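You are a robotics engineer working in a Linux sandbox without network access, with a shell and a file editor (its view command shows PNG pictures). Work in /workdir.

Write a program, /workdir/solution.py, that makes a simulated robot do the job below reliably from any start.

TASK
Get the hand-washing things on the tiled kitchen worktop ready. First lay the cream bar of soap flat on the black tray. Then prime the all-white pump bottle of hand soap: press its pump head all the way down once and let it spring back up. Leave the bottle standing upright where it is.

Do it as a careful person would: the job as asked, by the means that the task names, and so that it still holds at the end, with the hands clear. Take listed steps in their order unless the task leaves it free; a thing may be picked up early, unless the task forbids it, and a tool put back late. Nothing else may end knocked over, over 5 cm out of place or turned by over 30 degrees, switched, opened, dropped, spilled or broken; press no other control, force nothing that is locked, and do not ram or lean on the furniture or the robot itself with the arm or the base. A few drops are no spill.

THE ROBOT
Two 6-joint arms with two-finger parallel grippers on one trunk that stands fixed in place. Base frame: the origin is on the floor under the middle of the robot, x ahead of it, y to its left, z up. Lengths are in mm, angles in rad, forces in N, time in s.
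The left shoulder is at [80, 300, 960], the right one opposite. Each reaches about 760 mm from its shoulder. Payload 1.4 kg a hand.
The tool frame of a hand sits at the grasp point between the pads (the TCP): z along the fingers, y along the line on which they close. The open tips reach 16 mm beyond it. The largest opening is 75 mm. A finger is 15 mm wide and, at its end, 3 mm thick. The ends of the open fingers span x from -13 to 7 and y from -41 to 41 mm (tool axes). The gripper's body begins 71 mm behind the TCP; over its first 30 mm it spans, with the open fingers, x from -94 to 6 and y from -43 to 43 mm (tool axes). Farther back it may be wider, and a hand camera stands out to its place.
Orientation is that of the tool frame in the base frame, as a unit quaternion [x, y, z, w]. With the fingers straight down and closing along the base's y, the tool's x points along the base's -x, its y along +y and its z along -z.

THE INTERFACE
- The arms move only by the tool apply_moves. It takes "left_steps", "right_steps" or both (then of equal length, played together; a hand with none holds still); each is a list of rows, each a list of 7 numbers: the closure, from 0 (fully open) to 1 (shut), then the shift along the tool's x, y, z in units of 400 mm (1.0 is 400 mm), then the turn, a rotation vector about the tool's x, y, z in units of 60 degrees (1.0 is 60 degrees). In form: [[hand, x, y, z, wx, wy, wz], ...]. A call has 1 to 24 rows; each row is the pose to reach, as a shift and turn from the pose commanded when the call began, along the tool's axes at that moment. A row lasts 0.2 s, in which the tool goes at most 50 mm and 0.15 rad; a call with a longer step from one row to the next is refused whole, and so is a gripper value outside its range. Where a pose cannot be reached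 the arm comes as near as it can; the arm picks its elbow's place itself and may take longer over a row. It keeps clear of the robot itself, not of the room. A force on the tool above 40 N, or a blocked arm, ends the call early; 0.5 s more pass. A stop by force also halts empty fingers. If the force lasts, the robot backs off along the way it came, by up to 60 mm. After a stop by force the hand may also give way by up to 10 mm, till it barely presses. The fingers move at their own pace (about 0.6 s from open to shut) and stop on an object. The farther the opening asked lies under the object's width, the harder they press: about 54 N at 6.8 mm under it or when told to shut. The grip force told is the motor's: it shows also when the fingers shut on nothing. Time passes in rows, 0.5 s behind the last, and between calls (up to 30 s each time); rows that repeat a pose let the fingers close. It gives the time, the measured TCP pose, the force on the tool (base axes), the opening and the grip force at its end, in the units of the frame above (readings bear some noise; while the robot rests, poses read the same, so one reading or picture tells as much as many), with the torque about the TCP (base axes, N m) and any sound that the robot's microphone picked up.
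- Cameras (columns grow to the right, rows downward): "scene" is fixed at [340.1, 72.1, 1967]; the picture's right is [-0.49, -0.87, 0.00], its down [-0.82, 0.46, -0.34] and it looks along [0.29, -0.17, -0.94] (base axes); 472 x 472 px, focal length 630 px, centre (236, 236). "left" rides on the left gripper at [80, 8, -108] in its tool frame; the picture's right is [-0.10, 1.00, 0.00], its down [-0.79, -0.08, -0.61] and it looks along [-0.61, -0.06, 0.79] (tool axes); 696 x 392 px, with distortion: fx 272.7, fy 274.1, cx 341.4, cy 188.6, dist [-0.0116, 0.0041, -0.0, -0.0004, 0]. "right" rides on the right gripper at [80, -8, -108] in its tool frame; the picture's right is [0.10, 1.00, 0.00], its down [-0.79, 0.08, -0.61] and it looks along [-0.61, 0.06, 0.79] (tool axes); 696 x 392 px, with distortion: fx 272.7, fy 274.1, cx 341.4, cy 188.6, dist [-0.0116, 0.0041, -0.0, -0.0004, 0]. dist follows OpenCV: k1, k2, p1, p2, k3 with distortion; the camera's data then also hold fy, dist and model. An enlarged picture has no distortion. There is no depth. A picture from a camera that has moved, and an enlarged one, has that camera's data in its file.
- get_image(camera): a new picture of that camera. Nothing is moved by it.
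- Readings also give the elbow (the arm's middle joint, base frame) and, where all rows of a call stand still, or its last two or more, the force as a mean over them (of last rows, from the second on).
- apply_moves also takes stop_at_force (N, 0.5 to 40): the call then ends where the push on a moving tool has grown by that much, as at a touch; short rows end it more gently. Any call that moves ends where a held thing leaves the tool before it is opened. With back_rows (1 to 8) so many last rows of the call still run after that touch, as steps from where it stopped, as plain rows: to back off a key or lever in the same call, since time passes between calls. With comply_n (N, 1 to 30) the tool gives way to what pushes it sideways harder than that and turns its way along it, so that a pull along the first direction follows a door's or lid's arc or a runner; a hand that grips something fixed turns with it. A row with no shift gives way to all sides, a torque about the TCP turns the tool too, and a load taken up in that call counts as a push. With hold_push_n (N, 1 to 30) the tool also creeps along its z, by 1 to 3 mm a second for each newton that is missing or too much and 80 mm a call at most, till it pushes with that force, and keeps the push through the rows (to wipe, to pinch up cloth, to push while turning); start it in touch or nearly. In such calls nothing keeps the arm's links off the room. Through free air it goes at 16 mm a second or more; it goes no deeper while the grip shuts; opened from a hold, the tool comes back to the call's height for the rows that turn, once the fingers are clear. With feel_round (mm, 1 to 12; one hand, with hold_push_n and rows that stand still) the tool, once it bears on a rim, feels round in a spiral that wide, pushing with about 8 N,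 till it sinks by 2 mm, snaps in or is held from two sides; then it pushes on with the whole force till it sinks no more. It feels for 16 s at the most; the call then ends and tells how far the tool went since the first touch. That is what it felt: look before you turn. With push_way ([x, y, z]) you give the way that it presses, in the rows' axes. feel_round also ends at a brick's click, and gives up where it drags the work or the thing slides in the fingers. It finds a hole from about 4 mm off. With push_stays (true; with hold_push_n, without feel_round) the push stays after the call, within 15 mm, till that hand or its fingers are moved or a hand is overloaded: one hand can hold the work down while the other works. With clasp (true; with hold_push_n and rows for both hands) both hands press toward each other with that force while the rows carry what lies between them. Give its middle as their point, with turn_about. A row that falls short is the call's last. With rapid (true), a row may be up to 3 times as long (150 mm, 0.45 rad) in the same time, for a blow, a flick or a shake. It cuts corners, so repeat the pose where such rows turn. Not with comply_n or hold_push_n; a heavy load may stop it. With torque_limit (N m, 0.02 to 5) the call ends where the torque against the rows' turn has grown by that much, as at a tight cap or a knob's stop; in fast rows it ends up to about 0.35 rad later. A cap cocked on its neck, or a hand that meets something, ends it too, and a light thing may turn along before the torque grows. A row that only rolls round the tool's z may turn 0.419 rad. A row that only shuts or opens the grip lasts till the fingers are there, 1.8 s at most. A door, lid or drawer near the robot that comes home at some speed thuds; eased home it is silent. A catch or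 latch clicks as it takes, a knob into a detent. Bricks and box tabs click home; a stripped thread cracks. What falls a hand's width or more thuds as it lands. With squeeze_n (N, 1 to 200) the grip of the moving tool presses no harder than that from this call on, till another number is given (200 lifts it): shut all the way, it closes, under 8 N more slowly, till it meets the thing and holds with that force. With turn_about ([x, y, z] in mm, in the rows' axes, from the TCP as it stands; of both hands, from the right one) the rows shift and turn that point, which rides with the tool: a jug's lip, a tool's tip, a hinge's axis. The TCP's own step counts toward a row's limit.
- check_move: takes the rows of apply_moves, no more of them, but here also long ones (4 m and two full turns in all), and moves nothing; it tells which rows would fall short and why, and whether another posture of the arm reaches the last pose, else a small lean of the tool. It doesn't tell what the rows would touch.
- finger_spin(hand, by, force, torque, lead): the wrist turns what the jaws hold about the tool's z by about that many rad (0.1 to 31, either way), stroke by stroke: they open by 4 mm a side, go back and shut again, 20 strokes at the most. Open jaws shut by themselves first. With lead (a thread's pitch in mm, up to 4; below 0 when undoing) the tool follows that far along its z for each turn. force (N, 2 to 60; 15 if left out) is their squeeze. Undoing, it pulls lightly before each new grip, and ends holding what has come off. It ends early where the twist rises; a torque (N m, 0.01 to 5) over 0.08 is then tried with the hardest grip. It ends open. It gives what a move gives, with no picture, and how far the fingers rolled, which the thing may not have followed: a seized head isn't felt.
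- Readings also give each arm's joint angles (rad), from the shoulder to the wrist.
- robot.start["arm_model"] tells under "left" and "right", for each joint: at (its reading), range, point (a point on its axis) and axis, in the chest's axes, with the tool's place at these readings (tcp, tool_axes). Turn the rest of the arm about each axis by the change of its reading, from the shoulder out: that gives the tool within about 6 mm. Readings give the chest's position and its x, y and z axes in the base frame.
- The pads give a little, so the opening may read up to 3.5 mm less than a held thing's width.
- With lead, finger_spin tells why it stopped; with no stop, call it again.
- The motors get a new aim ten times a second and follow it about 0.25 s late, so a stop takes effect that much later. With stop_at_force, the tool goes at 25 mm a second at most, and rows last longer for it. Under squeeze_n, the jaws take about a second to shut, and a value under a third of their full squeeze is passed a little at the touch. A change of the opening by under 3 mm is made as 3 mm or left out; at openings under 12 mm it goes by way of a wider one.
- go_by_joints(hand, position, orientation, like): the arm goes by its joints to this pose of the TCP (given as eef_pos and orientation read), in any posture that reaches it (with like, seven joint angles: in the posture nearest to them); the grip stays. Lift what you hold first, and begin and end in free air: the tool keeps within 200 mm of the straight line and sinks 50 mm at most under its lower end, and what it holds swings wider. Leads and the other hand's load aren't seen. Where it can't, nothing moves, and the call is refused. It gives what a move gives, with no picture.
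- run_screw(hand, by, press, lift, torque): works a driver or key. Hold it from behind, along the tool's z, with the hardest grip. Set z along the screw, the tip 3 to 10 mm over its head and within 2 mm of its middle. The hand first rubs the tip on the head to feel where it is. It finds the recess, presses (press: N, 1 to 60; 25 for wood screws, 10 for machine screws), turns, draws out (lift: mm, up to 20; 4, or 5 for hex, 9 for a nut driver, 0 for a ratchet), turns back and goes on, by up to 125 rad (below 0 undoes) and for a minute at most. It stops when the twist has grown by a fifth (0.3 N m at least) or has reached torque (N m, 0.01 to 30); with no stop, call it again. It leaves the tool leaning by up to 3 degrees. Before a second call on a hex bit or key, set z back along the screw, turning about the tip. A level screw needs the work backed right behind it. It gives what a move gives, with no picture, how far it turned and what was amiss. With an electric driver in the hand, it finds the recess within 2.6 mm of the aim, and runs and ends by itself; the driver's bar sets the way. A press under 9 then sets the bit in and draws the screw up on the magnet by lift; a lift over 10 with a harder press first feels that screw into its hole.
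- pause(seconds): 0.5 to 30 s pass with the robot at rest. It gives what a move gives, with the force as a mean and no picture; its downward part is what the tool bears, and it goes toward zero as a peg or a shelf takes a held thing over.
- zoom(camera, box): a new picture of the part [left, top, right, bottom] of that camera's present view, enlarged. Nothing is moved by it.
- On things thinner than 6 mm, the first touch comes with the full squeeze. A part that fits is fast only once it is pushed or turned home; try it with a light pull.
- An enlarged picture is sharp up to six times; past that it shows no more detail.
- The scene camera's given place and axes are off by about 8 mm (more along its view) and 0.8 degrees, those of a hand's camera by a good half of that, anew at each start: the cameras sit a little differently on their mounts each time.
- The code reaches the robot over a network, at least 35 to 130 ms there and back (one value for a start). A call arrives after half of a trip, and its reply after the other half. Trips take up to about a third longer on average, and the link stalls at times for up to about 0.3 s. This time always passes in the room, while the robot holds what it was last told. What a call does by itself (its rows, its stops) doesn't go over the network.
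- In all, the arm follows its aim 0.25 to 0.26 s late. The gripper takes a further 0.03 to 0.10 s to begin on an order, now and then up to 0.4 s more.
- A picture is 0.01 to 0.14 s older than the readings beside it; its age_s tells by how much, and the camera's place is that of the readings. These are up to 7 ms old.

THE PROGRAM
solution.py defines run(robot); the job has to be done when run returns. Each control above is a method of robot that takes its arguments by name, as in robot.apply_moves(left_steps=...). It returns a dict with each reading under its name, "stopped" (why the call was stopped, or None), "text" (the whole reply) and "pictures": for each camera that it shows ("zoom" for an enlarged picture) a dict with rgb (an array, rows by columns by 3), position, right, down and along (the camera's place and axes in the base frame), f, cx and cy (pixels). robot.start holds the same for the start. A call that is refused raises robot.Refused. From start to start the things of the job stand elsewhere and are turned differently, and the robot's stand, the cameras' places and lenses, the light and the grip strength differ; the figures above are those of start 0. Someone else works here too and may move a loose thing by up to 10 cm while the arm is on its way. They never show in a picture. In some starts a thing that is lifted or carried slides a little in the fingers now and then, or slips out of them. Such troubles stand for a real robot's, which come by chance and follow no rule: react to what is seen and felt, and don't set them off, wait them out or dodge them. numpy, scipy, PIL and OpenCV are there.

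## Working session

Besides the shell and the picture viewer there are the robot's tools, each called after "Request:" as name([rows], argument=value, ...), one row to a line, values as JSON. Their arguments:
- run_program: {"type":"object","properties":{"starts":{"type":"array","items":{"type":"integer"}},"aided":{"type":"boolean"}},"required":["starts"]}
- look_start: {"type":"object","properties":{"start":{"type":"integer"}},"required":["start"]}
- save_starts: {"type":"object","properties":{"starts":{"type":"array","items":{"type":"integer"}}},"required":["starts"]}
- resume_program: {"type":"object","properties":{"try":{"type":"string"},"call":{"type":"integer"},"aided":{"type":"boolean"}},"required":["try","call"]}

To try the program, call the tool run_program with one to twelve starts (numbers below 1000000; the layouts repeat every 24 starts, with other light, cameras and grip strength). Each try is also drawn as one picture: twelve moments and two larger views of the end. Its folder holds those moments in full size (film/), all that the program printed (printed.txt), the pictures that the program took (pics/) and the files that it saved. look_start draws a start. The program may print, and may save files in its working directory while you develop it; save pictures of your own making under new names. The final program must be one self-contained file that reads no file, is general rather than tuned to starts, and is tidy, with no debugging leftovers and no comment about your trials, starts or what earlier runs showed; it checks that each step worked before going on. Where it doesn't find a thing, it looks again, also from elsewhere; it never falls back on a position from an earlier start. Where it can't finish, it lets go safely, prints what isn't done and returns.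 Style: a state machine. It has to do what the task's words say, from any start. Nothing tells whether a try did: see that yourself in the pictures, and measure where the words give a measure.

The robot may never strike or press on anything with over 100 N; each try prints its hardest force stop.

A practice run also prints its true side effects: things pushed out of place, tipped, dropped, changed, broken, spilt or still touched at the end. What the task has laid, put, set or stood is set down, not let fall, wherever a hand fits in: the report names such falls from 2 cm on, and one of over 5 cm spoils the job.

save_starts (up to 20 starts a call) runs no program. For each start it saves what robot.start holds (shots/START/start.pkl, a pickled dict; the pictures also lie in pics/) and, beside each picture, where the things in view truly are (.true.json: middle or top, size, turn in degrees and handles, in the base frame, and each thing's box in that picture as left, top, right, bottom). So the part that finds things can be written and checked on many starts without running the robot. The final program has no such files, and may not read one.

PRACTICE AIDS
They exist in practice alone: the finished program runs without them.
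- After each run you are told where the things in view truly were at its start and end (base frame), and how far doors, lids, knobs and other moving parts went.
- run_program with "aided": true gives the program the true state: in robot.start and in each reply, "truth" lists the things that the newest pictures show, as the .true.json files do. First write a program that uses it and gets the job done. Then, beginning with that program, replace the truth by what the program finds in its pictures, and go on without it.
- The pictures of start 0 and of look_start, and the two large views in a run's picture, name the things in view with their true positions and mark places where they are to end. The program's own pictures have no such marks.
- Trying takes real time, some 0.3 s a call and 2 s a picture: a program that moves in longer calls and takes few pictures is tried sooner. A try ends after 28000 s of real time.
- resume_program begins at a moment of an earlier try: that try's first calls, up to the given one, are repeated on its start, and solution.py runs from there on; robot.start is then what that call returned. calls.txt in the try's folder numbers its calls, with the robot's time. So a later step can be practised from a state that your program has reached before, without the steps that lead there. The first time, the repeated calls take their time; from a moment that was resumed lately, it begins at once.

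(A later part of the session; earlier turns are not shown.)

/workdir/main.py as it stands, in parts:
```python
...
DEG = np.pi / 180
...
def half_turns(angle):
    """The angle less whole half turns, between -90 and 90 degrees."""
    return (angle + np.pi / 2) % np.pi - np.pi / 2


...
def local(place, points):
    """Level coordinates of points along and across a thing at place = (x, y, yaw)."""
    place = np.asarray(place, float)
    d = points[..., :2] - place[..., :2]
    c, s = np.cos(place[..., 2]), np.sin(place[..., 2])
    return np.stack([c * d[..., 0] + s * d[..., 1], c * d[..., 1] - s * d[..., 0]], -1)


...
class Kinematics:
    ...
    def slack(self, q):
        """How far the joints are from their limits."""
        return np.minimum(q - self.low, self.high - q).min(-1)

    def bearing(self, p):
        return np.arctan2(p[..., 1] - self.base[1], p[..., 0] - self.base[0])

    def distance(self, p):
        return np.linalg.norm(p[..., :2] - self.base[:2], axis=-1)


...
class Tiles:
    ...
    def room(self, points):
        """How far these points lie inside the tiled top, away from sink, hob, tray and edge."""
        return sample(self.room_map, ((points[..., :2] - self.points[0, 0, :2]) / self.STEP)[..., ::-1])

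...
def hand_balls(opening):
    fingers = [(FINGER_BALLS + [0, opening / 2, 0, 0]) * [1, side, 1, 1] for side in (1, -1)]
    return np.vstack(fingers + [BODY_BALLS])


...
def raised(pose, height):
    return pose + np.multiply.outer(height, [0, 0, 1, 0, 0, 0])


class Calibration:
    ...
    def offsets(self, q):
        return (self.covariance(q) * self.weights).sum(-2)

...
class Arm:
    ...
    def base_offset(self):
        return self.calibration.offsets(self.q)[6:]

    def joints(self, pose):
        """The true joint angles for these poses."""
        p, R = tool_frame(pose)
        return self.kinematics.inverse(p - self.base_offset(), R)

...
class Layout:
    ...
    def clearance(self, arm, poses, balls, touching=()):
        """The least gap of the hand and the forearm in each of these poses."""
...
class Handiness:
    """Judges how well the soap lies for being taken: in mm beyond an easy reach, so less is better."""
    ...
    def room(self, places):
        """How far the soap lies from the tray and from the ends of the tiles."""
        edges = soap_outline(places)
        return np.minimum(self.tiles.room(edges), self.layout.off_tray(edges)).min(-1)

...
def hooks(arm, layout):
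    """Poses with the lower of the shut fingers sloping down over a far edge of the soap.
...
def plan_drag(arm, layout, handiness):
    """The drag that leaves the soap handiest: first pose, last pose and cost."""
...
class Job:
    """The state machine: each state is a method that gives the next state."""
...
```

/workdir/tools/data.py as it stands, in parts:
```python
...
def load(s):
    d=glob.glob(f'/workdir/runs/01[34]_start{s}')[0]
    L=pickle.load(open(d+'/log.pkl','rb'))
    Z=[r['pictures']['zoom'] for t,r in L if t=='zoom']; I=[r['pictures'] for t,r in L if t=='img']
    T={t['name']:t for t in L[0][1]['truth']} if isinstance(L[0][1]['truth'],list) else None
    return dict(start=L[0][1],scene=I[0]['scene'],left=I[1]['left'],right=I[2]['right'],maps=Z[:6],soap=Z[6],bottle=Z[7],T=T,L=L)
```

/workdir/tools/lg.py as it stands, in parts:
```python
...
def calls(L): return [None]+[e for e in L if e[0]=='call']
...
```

```bash
cd /workdir && cat parts/p1*.py parts/p4*.py; cat runs/058_start2409/trace.txt | cut -c1-220 | head -40; cat dev.py
```

```text
"""Lay the bar of soap flat on the tray, then prime the pump bottle with one full stroke.

Places are kept in the frame of the overhead camera. Each arm is tied to that frame by
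finding the worktop's tile pattern in its own camera. Lengths are in mm, angles in rad.
"""
import copy
import itertools
from dataclasses import dataclass

import cv2
import numpy as np
from scipy.optimize import least_squares, minimize
from scipy.spatial.transform import Rotation

DEG = np.pi / 180
UP = np.array([0.0, 0.0, 1.0])

# The worktop and the things on it.
TOP = 880.0
FRONT = 520.0
BACK = 1000.0
SOAP_HALF = np.array([37.5, 24.0])
SOAP_HEIGHT = 24.0
SOAP_CORNER = 10.0
SOAP_WEIGHT = 0.8
TRAY_HALF = np.array([150.0, 100.0])
TRAY_CORNER = 18.0
TRAY_FLOOR = TOP + 5
TRAY_RIM = TOP + 18
TRAY_WALL = 6.0
BOTTLE_HALF = np.array([25.0, 25.0])
BOTTLE_HEIGHT = 120.0
PUMP_HEIGHT = 172.0
PUMP_RADIUS = 11.5
SPOUT = 45.0
PUMP_STROKE = 13.0
HEAD = TRAY_FLOOR + PUMP_HEIGHT
TOUCH_FORCE = 2.5
PRESS_FORCE = 25.0
PRESS_OPENING = 8.0

# The arm: links from the shoulder to the wrist, and places in the tool frame.
LINKS = np.array([[0.0, 0.0, 264.0], [-60.0, 0.0, 245.0], [0.0, 0.0, 74.0]])
SHOULDER = np.array([20.0, 0.0, 0.0])
WRIST_TO_TCP = np.array([44.0, 0.0, 166.0])
STIFFNESS = np.array([80e3, 80e3, 80e3, 10e3, 10e3, 10e3])  # N mm / rad
PLAY = np.radians([0.22, 0.87, 0.5, 0.37, 0.2, 0.22])  # how far friction keeps a joint behind its aim
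LEAST_BEND = 0.34  # a straighter arm truly reaches no farther, and strays from its readings
SAG = 0.1  # the empty hand hangs as if it bore so many newtons
TIP = np.array([3.0, 0.0, 16.0])
UNDERSIDE = 7.0  # the x of the fingers' flat side
TAPER = 0.17  # the slope of a finger's outer side near its tip
OPENING = 75.0


class Trouble(Exception):
    """A step did not work out."""


class NotInSight(Trouble):
    """A thing was not found."""


class OutOfReach(Trouble):
    """No arm can get at a thing."""


# ---------------------------------------------------------------- geometry

def turn(axis, angle):
    """Rotation matrices about the x (0), y (1) or z (2) axis."""
    angle = np.asarray(angle, float)
    i, j = (axis + 1) % 3, (axis + 2) % 3
    R = np.zeros(angle.shape + (3, 3))
    R[..., axis, axis] = 1
    R[..., i, i] = R[..., j, j] = np.cos(angle)
    R[..., j, i] = np.sin(angle)
    R[..., i, j] = -np.sin(angle)
    return R


def apply(R, v):
    return np.einsum('...ij,...j->...i', R, v)


def transposed(R):
    return np.swapaxes(R, -1, -2)


def matrix(rotvec):
    rotvec = np.asarray(rotvec, float)
    return Rotation.from_rotvec(rotvec.reshape(-1, 3)).as_matrix().reshape(rotvec.shape + (3,))


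def rotvec(R):
    return Rotation.from_matrix(R.reshape(-1, 3, 3)).as_rotvec().reshape(R.shape[:-1])


def attitude(heading, tilt, roll=0.0):
    """Tool axes for fingers that lean by tilt from straight down toward heading."""
    return turn(2, heading) @ turn(1, np.pi - np.asarray(tilt)) @ turn(2, roll)


def level(heading):
    """The level unit vector with this heading."""
    heading = np.asarray(heading, float)
    return np.stack([np.cos(heading), np.sin(heading), 0 * heading], -1)


def half_turns(angle):
    """The angle less whole half turns, between -90 and 90 degrees."""
    return (angle + np.pi / 2) % np.pi - np.pi / 2


def combinations(*values):
    """All combinations of the values, as one flat array for each."""
    return [a.ravel() for a in np.meshgrid(*values, indexing='ij')]


def local(place, points):
    """Level coordinates of points along and across a thing at place = (x, y, yaw)."""
    place = np.asarray(place, float)
    d = points[..., :2] - place[..., :2]
    c, s = np.cos(place[..., 2]), np.sin(place[..., 2])
    return np.stack([c * d[..., 0] + s * d[..., 1], c * d[..., 1] - s * d[..., 0]], -1)


def placed(place, points):
    """Points given relative to a thing at place = (x, y, yaw), in the base frame."""
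    place = np.asarray(place, float)
    return apply(turn(2, place[..., 2]), points) + place * [1, 1, 0]


def outside(uv, half, corner):
    """Signed distance from a rectangle with rounded corners."""
    d = np.abs(uv) - half + corner
    return np.linalg.norm(np.maximum(d, 0), axis=-1) + np.minimum(d.max(-1), 0) - corner


def outline(half, corner, z=0.0, steps=4):
    """Corner points of a level rectangle with rounded corners."""
    arcs = []
    for k, sign in enumerate(([1, 1], [-1, 1], [-1, -1], [1, -1])):
        arc = corner * level((k + np.linspace(0, 1, steps)) * np.pi / 2)
        arcs.append(arc + np.r_[(half - corner) * sign, z])
    return np.concatenate(arcs)


class Kinematics:
    """Closed-form model of one arm; all joint angles are zero when it points straight up."""
    JOINTS = [0, 1, 3, 4, 5, 6]
    ZERO = np.array([0, 0, 0, 0, np.pi / 2, 0])
    STRAIGHT = np.arctan2(-LINKS[1, 0], LINKS[1, 2])

    def __init__(self, start, hand):
        model = start['arm_model'][hand]
        mirror = np.sign(model['axis'][0][2])
        self.sign = np.array([mirror, 1, 1, 1, mirror, mirror])
        self.base = np.r_[model['point'][0][:2], model['point'][1][2]] + start['chest position']
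        ends = [self.angles(end) for end in np.transpose(model['range'])]
        self.low, self.high = np.min(ends, 0), np.max(ends, 0)
        self.low[2] = self.STRAIGHT + LEAST_BEND

    def angles(self, readings):
        return (np.asarray(readings)[self.JOINTS] - self.ZERO) * self.sign

    def chain(self, q):
        """Tool place and axes, and a point on each joint's axis with its direction."""
        yaw = turn(2, q[..., 0])
        points = [np.broadcast_to(self.base, q.shape[:-1] + (3,)), self.base + yaw @ SHOULDER]
        for link, pitch in zip(LINKS, np.moveaxis(np.cumsum(q[..., 1:4], -1), -1, 0)):
            frame = yaw @ turn(1, pitch)
            points.append(points[-1] + frame @ link)
        R = frame @ turn(0, q[..., 4]) @ turn(2, q[..., 5])
        axes = [yaw[..., 2]] + 3 * [yaw[..., 1]] + [frame[..., 0], R[..., 2]]
        return points[-1] + R @ WRIST_TO_TCP, R, np.stack(points + points[-1:], -2), np.stack(axes, -2)

    def forward(self, q):
        return self.chain(q)[:2]

    def jacobian(self, q, point=np.zeros(3)):
        p, R, points, axes = self.chain(q)
        lever = (p + apply(R, point))[..., None, :] - points
        return transposed(np.concatenate([np.cross(axes, lever), axes], -1))

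    def inverse(self, p, R):
        """Joint angles for a tool pose, with the elbow up; straight where it is too far."""
        wrist = p - R @ WRIST_TO_TCP - self.base
        yaw = np.arctan2(wrist[..., 1], wrist[..., 0])
        M = turn(2, -yaw) @ R
        pitch = np.arctan2(M[..., 0, 2], M[..., 2, 2]) % (2 * np.pi)
        swing = -np.arcsin(np.clip(M[..., 1, 2], -1, 1))
        roll = np.arctan2(M[..., 1, 0], M[..., 1, 1])
        out = np.hypot(wrist[..., 0], wrist[..., 1]) - SHOULDER[0] - LINKS[2, 2] * np.sin(pitch)
        rise = wrist[..., 2] - LINKS[2, 2] * np.cos(pitch)
        upper, fore = np.linalg.norm(LINKS[:2], axis=1)
        bend = np.arccos(np.clip((out ** 2 + rise ** 2 - upper ** 2 - fore ** 2) / (2 * upper * fore), -1, 1))
        shoulder = np.arctan2(out, rise) - np.arctan2(fore * np.sin(bend), upper + fore * np.cos(bend))
        elbow = bend + self.STRAIGHT
        return np.stack([yaw, shoulder, elbow, pitch - shoulder - elbow, swing, roll], -1)

    def bent(self, q):
        """The posture with the elbow kept from straight and the hand's height and attitude as they are."""
        return q + np.multiply.outer(np.maximum(self.low[2] - q[..., 2], 0), [0, -0.49, 1, -0.51, 0, 0])

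    def give(self, q, force, point=TIP):
        """How far the soft joints' aims have to lead for this point of the hand to push upward with this force."""
        return self.jacobian(q, point)[..., 2, :] * np.asarray(force)[..., None] / STIFFNESS

    def slack(self, q):
        """How far the joints are from their limits."""
        return np.minimum(q - self.low, self.high - q).min(-1)

    def bearing(self, p):
        return np.arctan2(p[..., 1] - self.base[1], p[..., 0] - self.base[0])

    def distance(self, p):
        return np.linalg.norm(p[..., :2] - self.base[:2], axis=-1)


# ---------------------------------------------------------------- moving an arm

# The hand as balls (x, y, z, radius) in the tool frame; a finger's y counts from its pad.
FINGER_BALLS = np.array([[3, 1, 13, 3], [2, 2, 3, 4.5], [0, 3, -8, 6], [-1, 4, -20, 7], [-2, 8, -35, 8],
                         [-6, 1, 9, 3], [-3, 13, -52, 9], [-3, 17, -66, 9], [-17, 2, -4, 4], [-30, 4, -22, 6],
                         [-52, 8, -42, 8], [-75, 14, -62, 12]])
BODY_BALLS = np.r_[np.transpose(combinations([-86, -44, -2], [-35, 0, 35], [-79], [9])),
                   np.transpose(combinations([-82, -6], [-32, 32], [-97], [13])),
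                   [[80, -10, -108, 19], [80, 10, -108, 19], [55, 0, -115, 14], [28, 0, -118, 15],
                    [-44, 0, -125, 36], [-44, 0, -166, 40]]]
FOREARM_RADIUS = 39.0
LEEWAY = 12.0


def hand_balls(opening):
    fingers = [(FINGER_BALLS + [0, opening / 2, 0, 0]) * [1, side, 1, 1] for side in (1, -1)]
    return np.vstack(fingers + [BODY_BALLS])


def line(poses, steps):
    """Poses along straight legs through the given ones, without the first."""
    poses = np.asarray(poses, float)
    shares = np.linspace(0, 1, steps + 1)[1:, None]
    return np.concatenate([a + (b - a) * shares for a, b in zip(poses[:-1], poses[1:])])


def tool_frame(pose):
    """Place and axes of the tool for a pose: the fingertip's x, y, z, then heading, tilt and roll."""
    R = attitude(pose[..., 3], pose[..., 4], pose[..., 5])
    return pose[..., :3] - R @ TIP, R


def poses_at(points, heading, tilt, roll=0.0):
    return np.stack(np.broadcast_arrays(*np.moveaxis(points, -1, 0), heading, tilt, roll), -1)


def raised(pose, height):
    return pose + np.multiply.outer(height, [0, 0, 1, 0, 0, 0])


class Calibration:
    """How an arm truly stands: offsets of its six joints and its base, which vary with posture."""
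    STEADY = np.r_[np.radians([1.2, 1.0, 1.2, 3.5, 2.5, 2.5]), 16, 16, 4] ** 2
    VARYING = np.r_[np.full(3, 0.4 * DEG), np.full(3, 0.8 * DEG), 1.5, 1.5, 1] ** 2
    NOISE = np.r_[0.8, 0.8, 0.8, np.full(3, 0.4 * DEG)] ** 2
    REACH = 0.7

    def __init__(self, kinematics):
        self.kinematics = kinematics
        self.postures, self.frames, self.weights = np.zeros((0, 6)), [], np.zeros((0, 9))

    def covariance(self, q):
        likeness = np.exp(-((q[..., None, :] - self.postures) ** 2).sum(-1) / (2 * self.REACH ** 2))
        return self.STEADY + likeness[..., None] * self.VARYING

    def offsets(self, q):
        return (self.covariance(q) * self.weights).sum(-2)

    def frame(self, q):
        """The true place and axes of the tool at these joint readings."""
        offsets = self.offsets(q)
        p, R = self.kinematics.forward(q + offsets[..., :6])
        return p + offsets[..., 6:], R

    def readings(self, p, R):
        """The joint readings at which the tool is truly at this place."""
        q = self.kinematics.inverse(p, R)
        for _ in range(3):
            offsets = self.offsets(q)
            q = self.kinematics.inverse(p - offsets[..., 6:], R) - offsets[..., :6]
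        return q

    def learn(self, q, p, R):
        """Take in that the tool was seen at this place with these joint readings."""
        self.postures, self.weights = np.vstack([self.postures, q]), np.vstack([self.weights, np.zeros(9)])
        self.frames.append((p, R))
        n = len(self.frames)
        seen_p, seen_R = map(np.array, zip(*self.frames))
        for _ in range(3):
            offsets = self.offsets(self.postures)
            p, R = self.frame(self.postures)
            H = np.dstack([self.kinematics.jacobian(self.postures + offsets[:, :6]), np.tile(np.eye(6, 3), (n, 1, 1))])
            misses = np.c_[seen_p - p, rotvec(seen_R @ transposed(R))] + apply(H, offsets)
            gram = np.einsum('iak,ijk,jbk->iajb', H, self.covariance(self.postures), H).reshape(6 * n, 6 * n)
            shares = np.linalg.solve(gram + np.diag(np.tile(self.NOISE, n)), misses.ravel())
            self.weights = apply(transposed(H), shares.reshape(n, 6))


class Arm:
    """One arm with its gripper and camera. Its poses are true ones, in the overhead camera's frame."""

    def __init__(self, robot, hand):
        self.robot, self.hand = robot, hand
        self.kinematics = Kinematics(robot.start, hand)
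        self.calibration = Calibration(self.kinematics)
        self.closure = 0.0
        self.note(robot.start)
        self.aim = self.q
        p, R = self.kinematics.forward(self.q)
        view = View(robot.start['pictures'][hand])
        self.first_view = view.moved(R.T @ (view.p - p), R.T @ view.R)
        self.camera_place = self.first_view.p
        outward = np.sign(self.kinematics.base[1]) * 10 * DEG
        self.home = np.r_[self.kinematics.base[:2] + 320 * level(outward)[:2], 985, outward, 35 * DEG, 0]

    def note(self, reply):
        self.q = self.kinematics.angles(reply[self.hand + '_joint angles'])
        self.opening = reply[self.hand + '_opening']

    def pose(self):
        p, R = self.calibration.frame(self.q)
        return np.r_[p + R @ TIP, np.arctan2(R[1, 2], R[0, 2]), np.arccos(-R[2, 2]), np.arctan2(R[2, 1], -R[2, 0])]

    def base_offset(self):
        return self.calibration.offsets(self.q)[6:]

    def joints(self, pose):
        """The true joint angles for these poses."""
        p, R = tool_frame(pose)
        return self.kinematics.inverse(p - self.base_offset(), R)

    def readings(self, pose):
        return self.kinematics.bent(self.calibration.readings(*tool_frame(pose)))

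    def holds_soap(self):
        return self.closure == 1 and 2 * SOAP_HALF[1] - 8 < self.opening < 2 * SOAP_HALF[1] + 12

    def balls(self):
        """The arm and what it holds as generous balls (x, y, z, radius)."""
        p, R, joints, _ = self.kinematics.chain(self.q + self.calibration.offsets(self.q)[:6])
        links, hand = line(joints[1:5], 6), hand_balls(self.opening)
        if self.holds_soap():
            hand = np.r_[hand, [[*TIP, 40]]]
        return np.c_[np.r_[links, p + hand[:, :3] @ R.T] + self.base_offset(),
                     np.r_[np.full(len(links), 50), hand[:, 3] + 10]]

    def send(self, aims, **options):
        """Play one row for each set of joint aims. Gives why the robot stopped, or None."""
        for first in range(0, len(aims), 24):
            p0, R0 = self.kinematics.forward(self.aim)
            part = self.kinematics.bent(aims[first:first + 24])
            p, R = self.kinematics.forward(part)
            rows = np.c_[np.full(len(p), self.closure), (p - p0) @ R0 / 400, rotvec(R0.T @ R) / (60 * DEG)]
            reply = self.robot.apply_moves(**{self.hand + '_steps': rows.tolist()}, **options)
            self.note(reply)
            self.aim = self.q if reply['stopped'] else part[-1]
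            if reply['stopped']:
                return reply['stopped']
        return None

    def follow(self, aims, stride):
        """Go through these joint aims: at most stride mm a row, slowly near full reach, gently at both ends."""
        aims = self.kinematics.bent(np.vstack([self.aim, aims]))
        p, R = self.kinematics.forward(aims)
        lengths = np.max([np.linalg.norm(np.diff(p, axis=0), axis=1),
                          330 * np.linalg.norm(rotvec(transposed(R[:-1]) @ R[1:]), axis=1),
                          160 * np.abs(np.diff(aims, axis=0)).max(1),
                          10 * stride * np.abs(np.diff(1 / (aims[:, 2] - Kinematics.STRAIGHT)))], 0)
        way = np.r_[0, np.cumsum(lengths + 1e-6)]
        strides = np.r_[0.5, np.ones(int(way[-1] / stride)), 0.5]
        marks = np.r_[np.cumsum(strides) / strides.sum(), 1] * way[-1]
        stopped = self.send(np.transpose([np.interp(marks, way, joint) for joint in aims.T]))
        if stopped:
            raise Trouble(f'the {self.hand} arm {stopped}')

    def sag(self, q):
        """How far the aims have to lead to bear the hand and what it holds."""
        return self.kinematics.give(q, SAG + SOAP_WEIGHT * self.holds_soap())

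    def move(self, *poses, stride=30):
        """Move along straight legs through these poses; the aims lead by the joints' friction and sag."""
        goals = self.readings(line([self.pose(), *poses], max(32 // len(poses), 2)))
        lead, aims = self.aim - self.q - self.sag(self.q), []
        for goal, step in zip(goals, np.diff([self.q, *goals], axis=0)):
            lead = np.clip(lead + 3 * step, -PLAY, PLAY)
            aims.append(goal + lead)
        self.follow(aims + self.sag(goals), stride)

    def settle(self, pose, tolerance=2.0):
        """Shift the aim until the fingertip has come to rest at this pose."""
        goal = self.readings(pose)
        for _ in range(5):
            if np.linalg.norm(self.kinematics.jacobian(goal, TIP)[:3] @ (goal - self.q)) < tolerance:
                break
            self.follow([self.aim + goal - self.q], 10)

    def bear_down(self, pose, force, stride):
        """Aim so far below this pose that the fingers press with this force on what holds them there."""
        resting = self.readings(pose)
        self.follow([resting + self.kinematics.give(resting, -force)], stride)

    def rise(self, pose):
        """Lift the hand to this pose, wherever a stop may have left its aim, and take the aim up from there."""
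        self.move(pose, stride=8)
        for _ in range(6):
            if self.pose()[2] > pose[2] - 5:
                resting = self.q + self.sag(self.q)
                self.aim = np.clip(self.aim, resting - PLAY, resting + PLAY)
                return
            self.follow([self.aim + self.readings(pose) - self.q], 8)
        raise Trouble(f'the {self.hand} hand does not rise')

    def go_home(self):
        """Go the last stretch to the home pose by the joints, which also fixes the aim anew."""
        p, R = tool_frame(self.home)
        self.note(self.robot.go_by_joints(hand=self.hand, position=p.tolist(),
                                          orientation=Rotation.from_matrix(R).as_quat().tolist()))
        self.aim = self.kinematics.inverse(p, R)

    def grip(self, closure):
        self.closure = closure
        self.send(np.tile(self.aim, (5, 1)))

    def let_go(self):
        """Open the fingers a little if they grip anything."""
        if self.closure == 1 and self.opening > 2:
            self.grip(max(1 - (self.opening + LEEWAY) / OPENING, 0))

    def picture(self, box=None):
        """What the hand's camera sees, or a part of it enlarged, placed where the arm is thought to be."""
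        if box is None:
            view = View(self.robot.get_image(camera=self.hand)['pictures'][self.hand])
        else:
            view = View(self.robot.zoom(camera=self.hand, box=box)['pictures']['zoom'])
        p, R = self.calibration.frame(self.q)
        return view.moved(p + R @ self.camera_place, R @ self.first_view.R)

    def find_fingers(self):
        """Correct the camera's place on the hand by where it sees the open fingers."""
        view = self.picture().moved(self.first_view.p, self.first_view.R)
        offset, merit = finger_offset([self.first_view, view])
        if merit > 0.3:
            self.camera_place = self.first_view.p - offset

    def past_fingers(self, box=None):
        """The picture without what the fingers hide."""
        p, R = self.calibration.frame(self.q)
        fingers = hand_balls(self.opening)[:2 * len(FINGER_BALLS)]
        return self.picture(box).behind(np.c_[p + fingers[:, :3] @ R.T, fingers[:, 3] + 3])

    def look(self, tiles):
        """Learn from the tiles in the hand's picture where the hand truly is; gives whether they told it."""
        view = tiles.locate(self.past_fingers())
        if view is not None:
            R = view.R @ self.first_view.R.T
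            self.calibration.learn(self.q, view.p - R @ self.camera_place, R)
        return view is not None
> prepare 0  
> survey 5  
    10 bottle [ 650.9 -179.1   87.6] 0.99 0.64
    11 bottle [ 554.1 -435.7    0.1] 0.53 0.68
    12 bottle [ 554.4 -396.6   -1.9] 0.52 0.67
    19 found [775.7   7.4  61.5] 0.71 1.0
   soap [775.7   7.4  61.5] tray [ 649.8 -225.3   88.6] bottle [ 650.9 -179.1   87.6] | true [ 769.  -13.  892. -118.    0.] [ 644. -248.  889.   88.    0.] [ 645. -198.  957.   -1.    0.] 17s
> calibrate 19  
   look 21 left True pose [590.  127.3 960.8 -17.9  37.1   0.6] moved [ 2.8 18.5  6.2  1.8  2.3  0.3] 2.3s
   look 23 left True pose [412.  -54.1 954.6 -44.1  24.4   0.6] moved [-1.5 -0.7  0.1  1.  -0.4  0.5] 1.4s
    27 watch [ 0.1 -0.5 -0. ] 0.66 1.0
    27       [ 0.  -0.4 90. ] 0.99 0.64
    29 watch [ 0.3 -0.5 -0.2] 0.63 0.95
    29       [-0.  -0.4  0.1] 0.99 0.64
   look 31 right True pose [550.2   0.4 956.   31.1  36.2   1.8] moved [ 5.4 19.6  2.2  1.6  1.4  2.2] 1.7s
    33 watch [ 0.2 -0.4 -0.1] 0.66 0.91
    33       [-0.  -0.3 90.1] 0.99 0.64
    35 watch [ 0.2 -0.5 -0.1] 0.66 1.0
    35       [ 0.  -0.5 90. ] 0.99 0.64
    37 watch [ 0.4 -0.5 -0.1] 0.61 0.94
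    37       [ 0.4 -0.5 -2. ] 0.99 0.64
    39 watch [ 0.3 -0.5  0.1] 0.65 0.82
    39       [ 0.2 -0.5 -0.7] 0.99 0.64
    41 watch [ 0.2 -0.6 -0. ] 0.65 0.89
    41       [ 0.3 -0.2 -1.2] 0.99 0.64
   look 43 right True pose [ 617.8 -347.3  948.5   -4.    36.     0.9] moved [ 0.5  1.1 -5.7  1.   0.9  0.9] 1.7s
> survey 45  
    48 bottle [ 651.  -179.2   87. ] 0.99 0.64
    49 bottle [ 554.1 -435.7    0.2] 0.53 0.68
    50 bottle [ 554.4 -396.6   -1.9] 0.52 0.67
    52 found [775.7   7.4  61.7] 0.71 1.0
   soap [775.7   7.4  61.7] tray [ 649.9 -225.4   88.6] bottle [ 651.  -179.2   87. ] | true [ 769.  -13.  892. -118.    0.] [ 644. -248.  889.   88.    0.] [ 645. -198.  957.   -1.    0.] 10s
> choose 52  
  TROUBLE the soap is out of reach
> recover 52  
> survey 52  
    55 bottle [ 651.1 -179.1   86.8] 0.99 0.64
    56 bottle [ 554.1 -435.7    0.1] 0.53 0.68
    57 bottle [ 554.4 -396.6   -1.9] 0.52 0.67
    59 found [774.9   7.6  62.9] 0.71 1.0
"""Development wrapper: runs main.py, logs every call and state to files."""
import sys,pickle,time,traceback
import numpy as np
import main
np.set_printoptions(precision=1,suppress=True,linewidth=220)
LOG=[]; P6=np.array([1,1,1,1/main.DEG,1/main.DEG,1/main.DEG]); D=np.array([1,1,1/main.DEG])
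def say(*a):
    with open('trace.txt','a') as f: print(*a,file=f)
class Spy:
    def __init__(s,r): s._r=r; s.start=r.start; s.Refused=r.Refused; s.n=0; s.truth={t['name']:t for t in r.start.get('truth') or []}; s.last=r.start
    def __getattr__(s,k):
        f=getattr(s._r,k)
        def g(**kw):
            r=f(**kw); s.n+=1; s.last=r
            for t in r.get('truth') or []: s.truth[t['name']]=t
            LOG.append(('call',k,kw,r))
            if r.get('stopped'): say('   STOP',s.n,r['stopped'][:110])
            snd=[f'{x}:{r[x]}' for x in r if 'sound' in x or 'hear' in x or 'short' in x]
            if snd: say('   ',s.n,snd)
            return r
        return g
def wrap(cls,name,after):
    f=getattr(cls,name)
    def g(s,*a,**k):
        r=f(s,*a,**k); after(s,r,*a,**k); return r
    g.__name__=name; setattr(cls,name,g)
def tr(spy,n):
    t=spy.truth.get(n); return None if t is None else np.r_[t['centre'],t.get('yaw',0),t.get('tilt',0)]
def install(spy):
    A=main.Arm; J=main.Job
    f0=A.send
    def send(s,aims,**o):
        q0,a0=s.q.copy(),s.aim.copy(); r=f0(s,aims,**o); LOG.append(('send',s.hand,q0,a0,aims,s.q.copy(),r)); return r
    A.send=send
    f1=A.look
    def look(s,tiles):
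        p0=s.pose(); t=time.time(); ok=f1(s,tiles); LOG.append(('look',s.hand,s.q.copy(),ok,None,None,spy.n,s.pose()))
        say('   look',spy.n,s.hand,ok,'pose',s.pose()*P6,'moved',(s.pose()-p0)*P6,'%.1fs'%(time.time()-t)); return ok
    A.look=look
    f2=A.picture
    def picture(s,box=None):
        v=f2(s,box); LOG.append(('pic',s.hand,s.q.copy(),v.p,v.R,spy.n,s.pose())); return v
    A.picture=picture
    f3=A.settle
    def settle(s,pose,*a,**k):
        e0=(s.pose()-pose)[:3]; n=spy.n; r=f3(s,pose,*a,**k); say('   settle',spy.n,e0,'->',(s.pose()-pose)*P6,spy.n-n); return r
    A.settle=settle
    wrap(A,'grip',lambda s,r,c,**k: say('   grip',spy.n,s.hand,round(c,2),s.opening))
    for name in STATES:
        def mk(name):
            f=getattr(J,name)
            def g(s):
                t=time.time(); say('>',name,spy.n,s.arm.hand if s.arm else '',(s.hold if name=='pick' else ''),*([np.reshape(s.goal,(-1,6))*P6] if name in('pick','drag','put') else [s.goal*P6] if name=='press' else []))
                if s.layout: LOG.append(('state',name,spy.n,main.copy.deepcopy(s.layout),s.goal))
                try: r=f(s)
                except (main.Trouble,spy.Refused) as e: say('  TROUBLE',e); raise
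                if name=='survey':
                    L=s.layout; say('   soap',L.soap*D,'tray',L.tray*D,'bottle',L.bottle*D,'| true',tr(spy,'bar of soap'),tr(spy,'lacquer tray'),tr(spy,'hand soap bottle'),'%.0fs'%(time.time()-t))
                return r
            g.__name__=name; setattr(J,name,g)
        if hasattr(J,name): mk(name)
STATES=['prepare','survey','choose','push','drag','pick','carry','put','press','touch','aim','calibrate','recover','search','give_up']
def run(robot,fn=None):
    spy=Spy(robot); install(spy); LOG.append(('start',robot.start))
    main.say=say
    def note(*a):
        say('   ',spy.n,*[(x*P6 if len(x)==6 else x*D if a[0]!='pump' else x) if isinstance(x,np.ndarray) else round(float(x),2) if isinstance(x,(float,np.floating)) else x for x in a])
    main.note=note
    try: (fn or main.run)(spy)
    except Exception: say(traceback.format_exc()); print(traceback.format_exc()[-400:])
    finally: pickle.dump(LOG,open('log.pkl','wb'))
```

```bash
cd /workdir/tools && cat > replay.py <<'E'
import sys,pickle,time; sys.path[:0]=['/workdir','/workdir/tools']
import main; from main import *
np.set_printoptions(precision=1,suppress=True,linewidth=200)
D=np.array([1,1,1/DEG]); P6=np.array([1,1,1,1/DEG,1/DEG,1/DEG])
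class Done(BaseException): pass
class Fake:
    class Refused(Exception): pass
    def __init__(s,log):
        s.start=[e for e in log if e[0]=='start'][0][1]; s.calls=[e for e in log if e[0]=='call']; s.n=0
    def __getattr__(s,k):
        def g(**kw):
            if s.n>=len(s.calls) or s.calls[s.n][1]!=k: raise Done((s.n,k))
            s.n+=1; return s.calls[s.n-1][3]
        return g
def job_at(run,name,nth=1):
    """replay a logged run until the nth entry of this state"""
    log=pickle.load(open(f'/workdir/runs/{run}/log.pkl','rb')); r=Fake(log); j=Job(r); st=j.prepare; k=0
    while True:
        if st.__name__==name:
            k+=1
            if k==nth: j.robot=None; return j
        try: st=st()
        except Trouble as e: j.trouble=e; st=j.recover
def strip(j):
    for a in j.arms: a.robot=None
    j.overhead.robot=None; return j
if __name__=='__main__':
    j=strip(job_at(sys.argv[1],sys.argv[2],int(sys.argv[3]) if sys.argv[3:] else 1)); pickle.dump(j,open('job.pkl','wb')); print(j.layout)
E
python3 replay.py 058_start2409 choose && cat > d1.py <<'E'
from replay import *
j=pickle.load(open('job.pkl','rb')); L=j.layout; H=Handiness(j.arms,L,j.tiles)
print('placers',[a.hand for a in H.placers],'reach',H.reach,'room',H.room(L.soap),'H',H(L.soap,H.arms))
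for a in j.arms:
    print(a.hand,a.base_offset(),'dist',a.kinematics.distance(L.soap),'turn',half_turns(L.soap[2]-a.kinematics.bearing(L.soap))/DEG)
    P,pt,fa,c=hooks(a,L); print(len(P)); 
    if len(P):
        cl=L.clearance(a,raised(P,-3),hand_balls(0),['soap']); print('clear',(cl>=0).sum(),np.unique(np.round(fa/DEG)),np.unique(np.round(fa[cl>=0]/DEG)),np.unique(np.round(P[:,4]/DEG)), np.sort(c)[:5])
        print(np.unique(np.round(local(L.soap,pt[cl>=0])),axis=0))
    print(plan_drag(a,L,H))
E
python3 d1.py; cat ../runs/04[35]_start9/trace.txt | grep -E '^> (drag|pick)|soap \[' | cut -c1-250
```

```text
Layout(tray=array([ 649.9, -225.4,    1.5]), bottle=array([ 651. , -179.2,    1.5]), soap=array([775.7,   7.4,   1.1]), soap_base=880.0)
placers ['right'] reach [664. 662. 660. 658. 652. 646. 640. 630. 620. 610. 596. 582. 568. 552. 536. 518. 496. 460. 416.] room 54.28763502908478 H 185.75136465096014
left [-9.1 11.3  0.7] dist 773.1348009394885 turn 83.96705410023971
0
(None, None, inf)
right [-1.1 14.3 -1.6] dist 778.7420532922629 turn 38.47907040713709
10
clear 0 [332.] [] [72. 74.] [15.3 15.6 16.3 18.2 19.9]
[]
(None, None, inf)
   soap [770.8  -5.2  63.1] tray [ 647.2 -238.2   88.5] bottle [ 648.3 -190.1   89.2] | true [ 769.  -13.  892. -118.    0.] [ 644. -248.  889.   88.    0.] [ 645. -198.  957.   -1.    0.] 18s
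   soap [770.8  -5.2  63.1] tray [ 647.1 -238.2   88.5] bottle [ 648.3 -190.1   89.2] | true [ 769.  -13.  892. -118.    0.] [ 644. -248.  889.   88.    0.] [ 645. -198.  957.   -1.    0.] 7s
    57 soap [-0.  -0.  -0.1] 0.81 1.0
   soap [780.9   9.9  54.4] tray [ 647.1 -238.1   88.5] bottle [ 648.3 -190.    89.2] | true [ 779.    2.  892. -124.    0.] [ 644. -248.  889.   88.    0.] [ 645. -198.  957.   -1.    0.] 6s
    80 soap [ 0.1 -0.   0. ] 0.84 1.0
   soap [790.6  22.9  50.5] tray [ 647.1 -238.2   88.5] bottle [ 648.3 -190.1   89.1] | true [ 788.   15.  892. -131.    0.] [ 644. -248.  889.   88.    0.] [ 645. -198.  957.   -1.    0.] 7s
   soap [790.6  22.9  50.5] tray [ 647.1 -238.2   88.5] bottle [ 648.3 -190.1   89.2] | true [ 788.   15.  892. -131.    0.] [ 644. -248.  889.   88.    0.] [ 645. -198.  957.   -1.    0.] 23s
   soap [790.6  22.9  50.4] tray [ 647.1 -238.2   88.5] bottle [ 648.3 -190.1   89.3] | true [ 788.   15.  892. -131.    0.] [ 644. -248.  889.   88.    0.] [ 645. -198.  957.   -1.    0.] 25s
   soap [790.6  22.9  50.6] tray [ 647.1 -238.1   88.5] bottle [ 648.3 -190.1   89.2] | true [ 788.   15.  892. -131.    0.] [ 644. -248.  889.   88.    0.] [ 645. -198.  957.   -1.    0.] 23s
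   soap [770.8  -5.2  63.1] tray [ 647.2 -238.2   88.5] bottle [ 648.3 -190.1   89.3] | true [ 769.  -13.  892. -118.    0.] [ 644. -248.  889.   88.    0.] [ 645. -198.  957.   -1.    0.] 16s
   soap [770.8  -5.2  63.1] tray [ 647.1 -238.2   88.5] bottle [ 648.3 -190.1   89.3] | true [ 769.  -13.  892. -118.    0.] [ 644. -248.  889.   88.    0.] [ 645. -198.  957.   -1.    0.] 6s
> drag 46 right  [[782.3 -37.5 904.7  -5.5  72.   84. ]
    61 soap [-0.2 -0.4 -0.2] 0.82 0.69
   soap [764.   -5.1  57.5] tray [ 647.  -238.1   88.6] bottle [ 648.1 -190.1   -0.7] | true [ 762.  -13.  892. -122.    0.] [ 644. -248.  889.   89.    0.] [ 645. -198.  957.   -1.    0.] 7s
> drag 78 right  [[780.3 -32.5 904.1  -5.3  72.   84. ]
    98 soap [-0.3 -0.4  0.6] 0.83 0.64
   soap [627.7  -4.5  27.5] tray [ 646.9 -238.2   88.6] bottle [ 648.1 -190.1   89.1] | true [ 625.  -12.  892. -153.    0.] [ 644. -248.  889.   89.    0.] [ 645. -198.  957.   -1.    0.] 15s
> pick 120 right Hold(tilt=0.8028514559173916, along=-8, cost=2, height=5.0) [[620.6  -8.2 885.   27.5  46.    0. ]]
    129 soap [-0.3  0.  -0.4] 0.7 0.91
   soap [ 621.8 -281.4   11.5] tray [ 647.  -238.3   88.6] bottle [ 648.1 -190.1   -0.9] | true [ 619. -291.  897. -169.    0.] [ 644. -248.  889.   89.    0.] [ 645. -198.  957.   -1.    0.] 6s
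   soap [ 621.9 -281.3   11.5] tray [ 647.  -238.1   88.6] bottle [ 648.3 -190.1   -0.5] | true [ 619. -291.  897. -169.    0.] [ 644. -248.  889.   89.    0.] [ 645. -198.  957.   -1.    0.] 6s
```

View /workdir/runs/058_start2409/film.png

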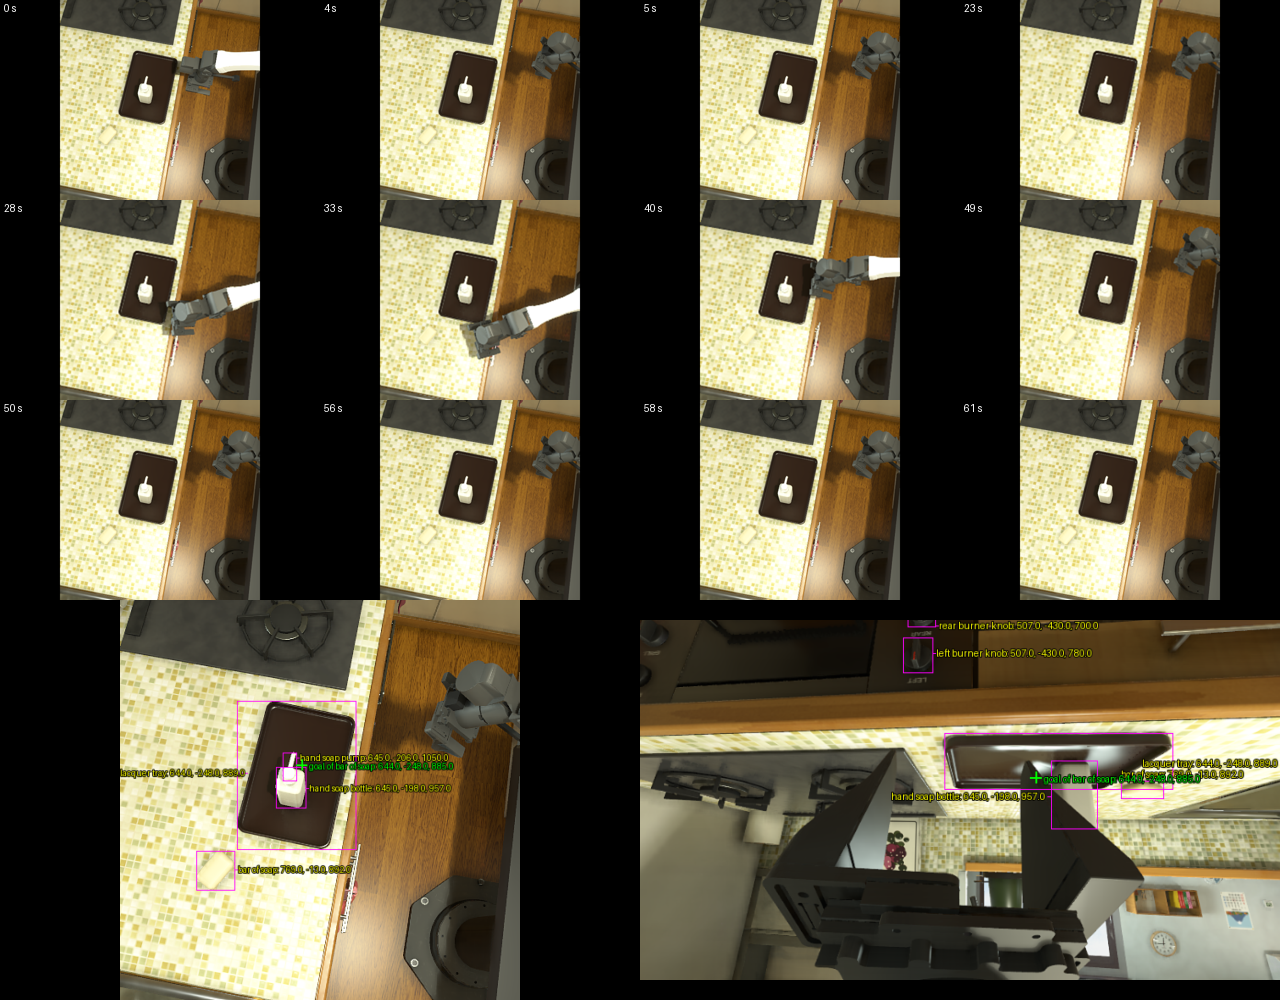

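```bash
cd /workdir/tools && cat > d2.py <<'E'
from replay import *
j=pickle.load(open('job.pkl','rb')); L=j.layout
a=j.arms[1]; P,pt,fa,c=hooks(a,L)
names=['top','floor','rim','bottle','pump']
for p,q,cc in zip(P,pt,c):
    print(p*P6,local(L.soap,q),'%.1f'%cc,'slack %.2f'%a.kinematics.slack(a.joints(p)),{n:round(float(L.clearance(a,raised(p,-3),hand_balls(0),[m for m in names if m!=n]+['soap'])),1) for n in names})
E
python3 d2.py; head -60 ../exp_drag.py; ls ../runs | grep -E '^04[3-7]' | tr '\n' ' '; sed -n '/> drag/,/> survey/p' ../runs/045_start9/trace.txt | cut -c1-170 | grep -v watch | head -60
```

```text
[786.5 -25.  904.9  -4.8  74.   84. ] [-23.  -16.5] 24.5 slack 0.05 {'top': 5.2, 'floor': 7.1, 'rim': -1.7, 'bottle': 28.5, 'pump': 45.8}
[787.  -24.1 904.7   2.2  72.   84. ] [-23.  -16.5] 19.9 slack 0.04 {'top': 8.4, 'floor': 7.6, 'rim': -6.4, 'bottle': 16.1, 'pump': 38.7}
[787.  -24.1 904.9   2.2  74.   84. ] [-23.  -16.5] 23.2 slack 0.10 {'top': 5.2, 'floor': 4.4, 'rim': -9.6, 'bottle': 16.0, 'pump': 42.7}
[787.4 -23.2 904.9   9.2  74.   84. ] [-23.  -16.5] 22.7 slack 0.09 {'top': 5.2, 'floor': 4.4, 'rim': -4.5, 'bottle': 6.9, 'pump': 31.5}
[784.  -13.7 904.9  30.2  74.  -84. ] [-23.  -16.5] 18.2 slack 0.08 {'top': 5.2, 'floor': 9.1, 'rim': -0.0, 'bottle': 13.3, 'pump': 55.6}
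[783.1 -13.2 904.7  37.2  72.  -84. ] [-23.  -16.5] 15.3 slack 0.04 {'top': 8.4, 'floor': 6.3, 'rim': -5.6, 'bottle': 23.0, 'pump': 37.1}
[783.1 -13.2 904.9  37.2  74.  -84. ] [-23.  -16.5] 15.6 slack 0.10 {'top': 5.2, 'floor': 3.8, 'rim': -9.3, 'bottle': 21.8, 'pump': 41.2}
[788.5 -21.2 904.9   2.2  74.   84. ] [-19.7 -16.5] 23.9 slack 0.06 {'top': 5.2, 'floor': 4.4, 'rim': -9.3, 'bottle': 19.1, 'pump': 44.5}
[788.9 -20.3 904.9   9.2  74.   84. ] [-19.7 -16.5] 23.3 slack 0.04 {'top': 5.2, 'floor': 4.4, 'rim': -7.3, 'bottle': 9.6, 'pump': 32.6}
[784.6 -10.3 904.9  37.2  74.  -84. ] [-19.7 -16.5] 16.3 slack 0.06 {'top': 5.2, 'floor': 5.0, 'rim': -7.7, 'bottle': 24.7, 'pump': 42.6}
import sys
sys.path.insert(0,'/workdir')
import dev, main
from main import *
from drag import plan_drag
def exp(robot):
    J=Job(robot); J.prepare(); J.survey(); J.calibrate(); J.survey()
    for F,n in (4,30),(2,30),(6,30),(4,30):
        L=J.layout; plans=[(*plan_drag(a,L,n),a) for a in J.arms]
        plans=[p for p in plans if p[0] is not None]
        if not plans: dev.say('M no plan'); break
        pose,way,contact,cost,txt,arm=max(plans,key=lambda p:p[-1].kinematics.distance(p[0])); K=arm.kinematics; J.arm=arm
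        arm.grip(1); J.approach(raised(pose,25)); arm.look(J.tiles); t0=dev.tr(robot,'bar of soap')
        arm.move(raised(pose,10),stride=8); arm.settle(raised(pose,10))
        r=arm.readings(pose); arm.follow([r+K.give(r,-F,contact)],4); z=arm.pose()-pose; arm.picture()
        ps=pose+np.linspace(0,n,9)[1:,None]*np.r_[way,0,0,0]
        g=arm.readings(ps); arm.follow(g+K.give(g,-F+0*g[:,0],contact),6); end=arm.pose()-pose; arm.picture()
        arm.move(raised(arm.pose(),25),stride=8); J.retire(); J.survey(); t1=dev.tr(robot,'bar of soap')
        dev.say('M F',F,arm.hand,txt,'touch',z[:3],'tip moved %.0f dz %.0f'%(end[:3]@way,end[2]),'soap moved %.0f side %.0f yaw %.0f'%((t1-t0)[:3]@way,np.cross(way,(t1-t0)[:3])[2],(t1-t0)[3]))
def run(robot):
    dev.run(robot,exp)
043_start11 043_start14 043_start15 043_start16 043_start17 043_start18 043_start19 043_start21 043_start22 043_start8 043_start9 044_start14 044_start8 045_start12 045_start13 045_start14 045_start20 045_start23 045_start6 045_start8 045_start9 046_start120 046_start121 046_start122 046_start123 046_start124 046_start125 046_start127 046_start130 > drag 46 right  [[782.3 -37.5 904.7  -5.5  72.   84. ]
 [624.8  -9.8 904.7  -5.5  72.   84. ]]
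   grip 47 right 1 0.0
    49       [-0.   0.1 -0.5] 0.91 0.65
    51       [-0.1  0.1 -0.5] 0.91 0.65
    53       [-0.   0.1 -0.6] 0.91 0.65
    55       [-0.   0.1 -0.5] 0.91 0.65
    57       [-0.1  0.1 -0.4] 0.9 0.65
   settle 58 [ 0.5 -1.6  0.1] -> [ 0.5 -1.6  0.1 -0.  -0.1 -0.2] 0
    59       [-0.1  0.1 -0.4] 0.91 0.65
   look 60 right True pose [781.2 -37.5 929.4  -5.6  71.9  83.4] moved [-1.7  1.6 -0.3 -0.1 -0.  -0.4] 2.0s
    61 soap [-0.2 -0.4 -0.2] 0.82 0.69
   settle 64 [-1.7  0.4 -4.8] -> [ 0.2 -0.5 -1.   0.1  0.3  0.1] 2
    65 drag [-1.6  0.5 -1.4 -0.  -0.8 -0.5]
    66 drag [ 3.6 -4.3 -1.2  0.1  0.6  0.5]
    67 drag [ 4.3 -4.3 -1.8 -0.3  0.3  0.4]
    68 drag [ 0.9 -0.4 -8.8  0.5 -1.  -1.4]
    69 drag [ 2.6 -3.6 -9.9  0.1 -1.4 -1.7]
    70 drag [  1.5  -2.  -11.9   0.3  -1.4  -2.4]
  TROUBLE the finger has slipped off the soap
> recover 70 right 
> survey 74  
> drag 78 right  [[780.3 -32.5 904.1  -5.3  72.   84. ]
 [620.3 -32.5 904.1  -5.3  72.   84. ]]
   grip 79 right 1 0.0
    81       [-0.1  0.  -0.2] 0.91 0.65
    83       [-0.  -0.  89.8] 0.91 0.65
    85       [-0.1  0.  -0.1] 0.91 0.65
    87       [-0.1 -0.  -0.2] 0.91 0.65
    89       [-0.  -0.  89.7] 0.91 0.65
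   settle 95 [ 0.2  0.1 -3.7] -> [-0.3 -0.1  4.8  0.1  0.4  0.3] 5
    96       [-0.1  0.  89.7] 0.91 0.65
   look 97 right True pose [780.1 -33.1 933.8  -5.3  72.3  84.2] moved [ 0.1 -0.6 -0.1 -0.1 -0.  -0.1] 1.5s
    98 soap [-0.3 -0.4  0.6] 0.83 0.64
   settle 99 [-0.3  1.  -0.5] -> [-0.3  1.  -0.5 -0.  -0.2 -0.2] 0
    100 drag [-1.  -0.6 -1.1 -0.  -0.2 -0.2]
    101 drag [ 3.7 -3.3 -1.9 -0.   0.2  0.5]
    102 drag [ 4.5 -3.8 -1.2 -0.3  0.4  0.6]
    103 drag [ 5.5 -4.2 -1.2 -0.3  0.2  0.4]
    104 drag [ 4.3 -4.8 -2.  -0.1  0.1  0.5]
    105 drag [ 3.9 -4.2 -1.3 -0.4  0.2  0. ]
    106 drag [ 3.4 -3.  -2.6 -0.2 -0.2  0.1]
    107 drag [ 3.7 -3.5 -1.9 -0.1  0.1  0.4]
> survey 110  
```

```bash
cd /workdir/tools && cat > d3.py <<'E'
from replay import *
from multiprocessing import Pool
def one(run):
    log=pickle.load(open(f'/workdir/runs/{run}/log.pkl','rb'))
    try: j=strip(job_at(run,'choose'))
    except BaseException as e: return run+' '+repr(e)
    pickle.dump(j,open(f'jobs/{run}.pkl','wb'))
    tr={t['name']:t for t in log[0][1]['truth']}; L=j.layout
    return f"{run} soap err {L.soap[:2]-tr['bar of soap']['centre'][:2]} tray err {L.tray[:2]-tr['lacquer tray']['centre'][:2]} "+' '.join(f'{a.base_offset()} {a.calibration.offsets(a.q)[:6]/DEG}' for a in j.arms)
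import os; os.makedirs('jobs',exist_ok=True)
for o in Pool(2).imap(one,[f'058_start{s}' for s in range(2400,2412)]): print(o,flush=True)
E
timeout 570 python3 d3.py
```

```text
058_start2400 soap err [ 13.4 -13.5] tray err [  8.4 -10.2] [ 27.4 -11.2  -0.6] [-1.3  0.2  0.3  1.9 -2.3  0.2] [-12.4 -12.4  -2. ] [-0.1 -0.  -0.2 -5.3  0.   2.9]
058_start2401 soap err [-2.6 -0.1] tray err [-2.7  2.2] [-13.7  -5.9   0.3] [ 0.8 -0.  -0.2 -1.5  0.  -0.6] [13.7  2.5 -0.2] [ 0.1  0.5  0.5  3.4  1.2 -2.5]
058_start2402 soap err [10.6 -0.9] tray err [5.2 2.3] [ 0.1 -1.8 -1.4] [-0.3 -0.3  0.1 -2.7 -1.1  4.7] [ 4.3 -6.4  0.7] [ 1.1 -0.2 -0.6 -0.4 -0.  -2.2]
058_start2403 soap err [3.5 4.7] tray err [-2.5  6.6] [ 5.5 15.5 -0.5] [-0.4  0.2  0.2  0.   0.6 -2.7] [-14.4  22.9  -0.6] [-0.7 -0.  -0.1 -1.9  2.4  0.3]
058_start2404 soap err [-12.3   9.6] tray err [-10.2  10.1] [-9.   2.2 -0.2] [ 0.9 -0.2  0.3  1.2  0.6  2. ] [-11.8   7.8  -0. ] [ 0.6  0.1  0.  -0.5  1.4  2.4]
058_start2405 soap err [ 16.4 -36.8] tray err [-2.5 21.5] [ 7.7 16.1 -0.6] [ 0.2  0.3  0.4  1.7 -1.  -1.8] [-6.9 17.  -1.2] [-0.1 -0.1  0.2 -1.7 -0.7  1.5]
058_start2406 soap err [  5.2 -16.1] tray err [  1.3 -14. ] [  2.3 -12.   -0.9] [-0.1 -0.1  0.  -1.2  0.5 -2.6] [ 8.4 -7.9 -2.5] [-0.8 -0.2  0.8  0.7 -0.5  3. ]
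058_start2407 soap err [-3.  17.3] tray err [-4.6 17.4] [-13.5  12.7   0.1] [ 1.  -0.2  0.1 -1.8  1.8  3.7] [-1.2 10.4  0.2] [-0.   0.1 -0.   0.  -1.1  0.1]
058_start2408 soap err [-5.7 -2.2] tray err [-3.6  0.9] [ 0.1  4.2 -1. ] [-0.2 -0.1  0.3  0.3  1.4  0.5] [-4.8 -3.1 -0.6] [-0.2  0.   0.1 -1.  -1.  -0.9]
058_start2409 soap err [ 6.7 20.4] tray err [ 5.9 22.6] [-9.1 11.3  0.7] [ 0.7  0.  -0.3 -1.7 -0.9 -0.7] [-1.1 14.3 -1.6] [-0.2  0.3  0.3 -2.7 -1.4  0.7]
058_start2410 soap err [11.1  4.6] tray err [11.2  9.1] [20.1 -1.5  0.4] [ 0.6  0.3  0.1  2.5 -0.   2.7] [19.2 -4.1 -0.9] [ 0.9 -0.2  0.2  0.9 -0.8  2.4]
058_start2411 soap err [-24.5 -15.8] tray err [-29.7 -14.3] [-37.6  -4.   -1.9] [-1.2 -0.2  0.  -4.  -1.  -0.8] [-30.3  -5.2  -1.1] [-0.7 -0.1 -0.  -0.4 -0.5 -3.3]
```

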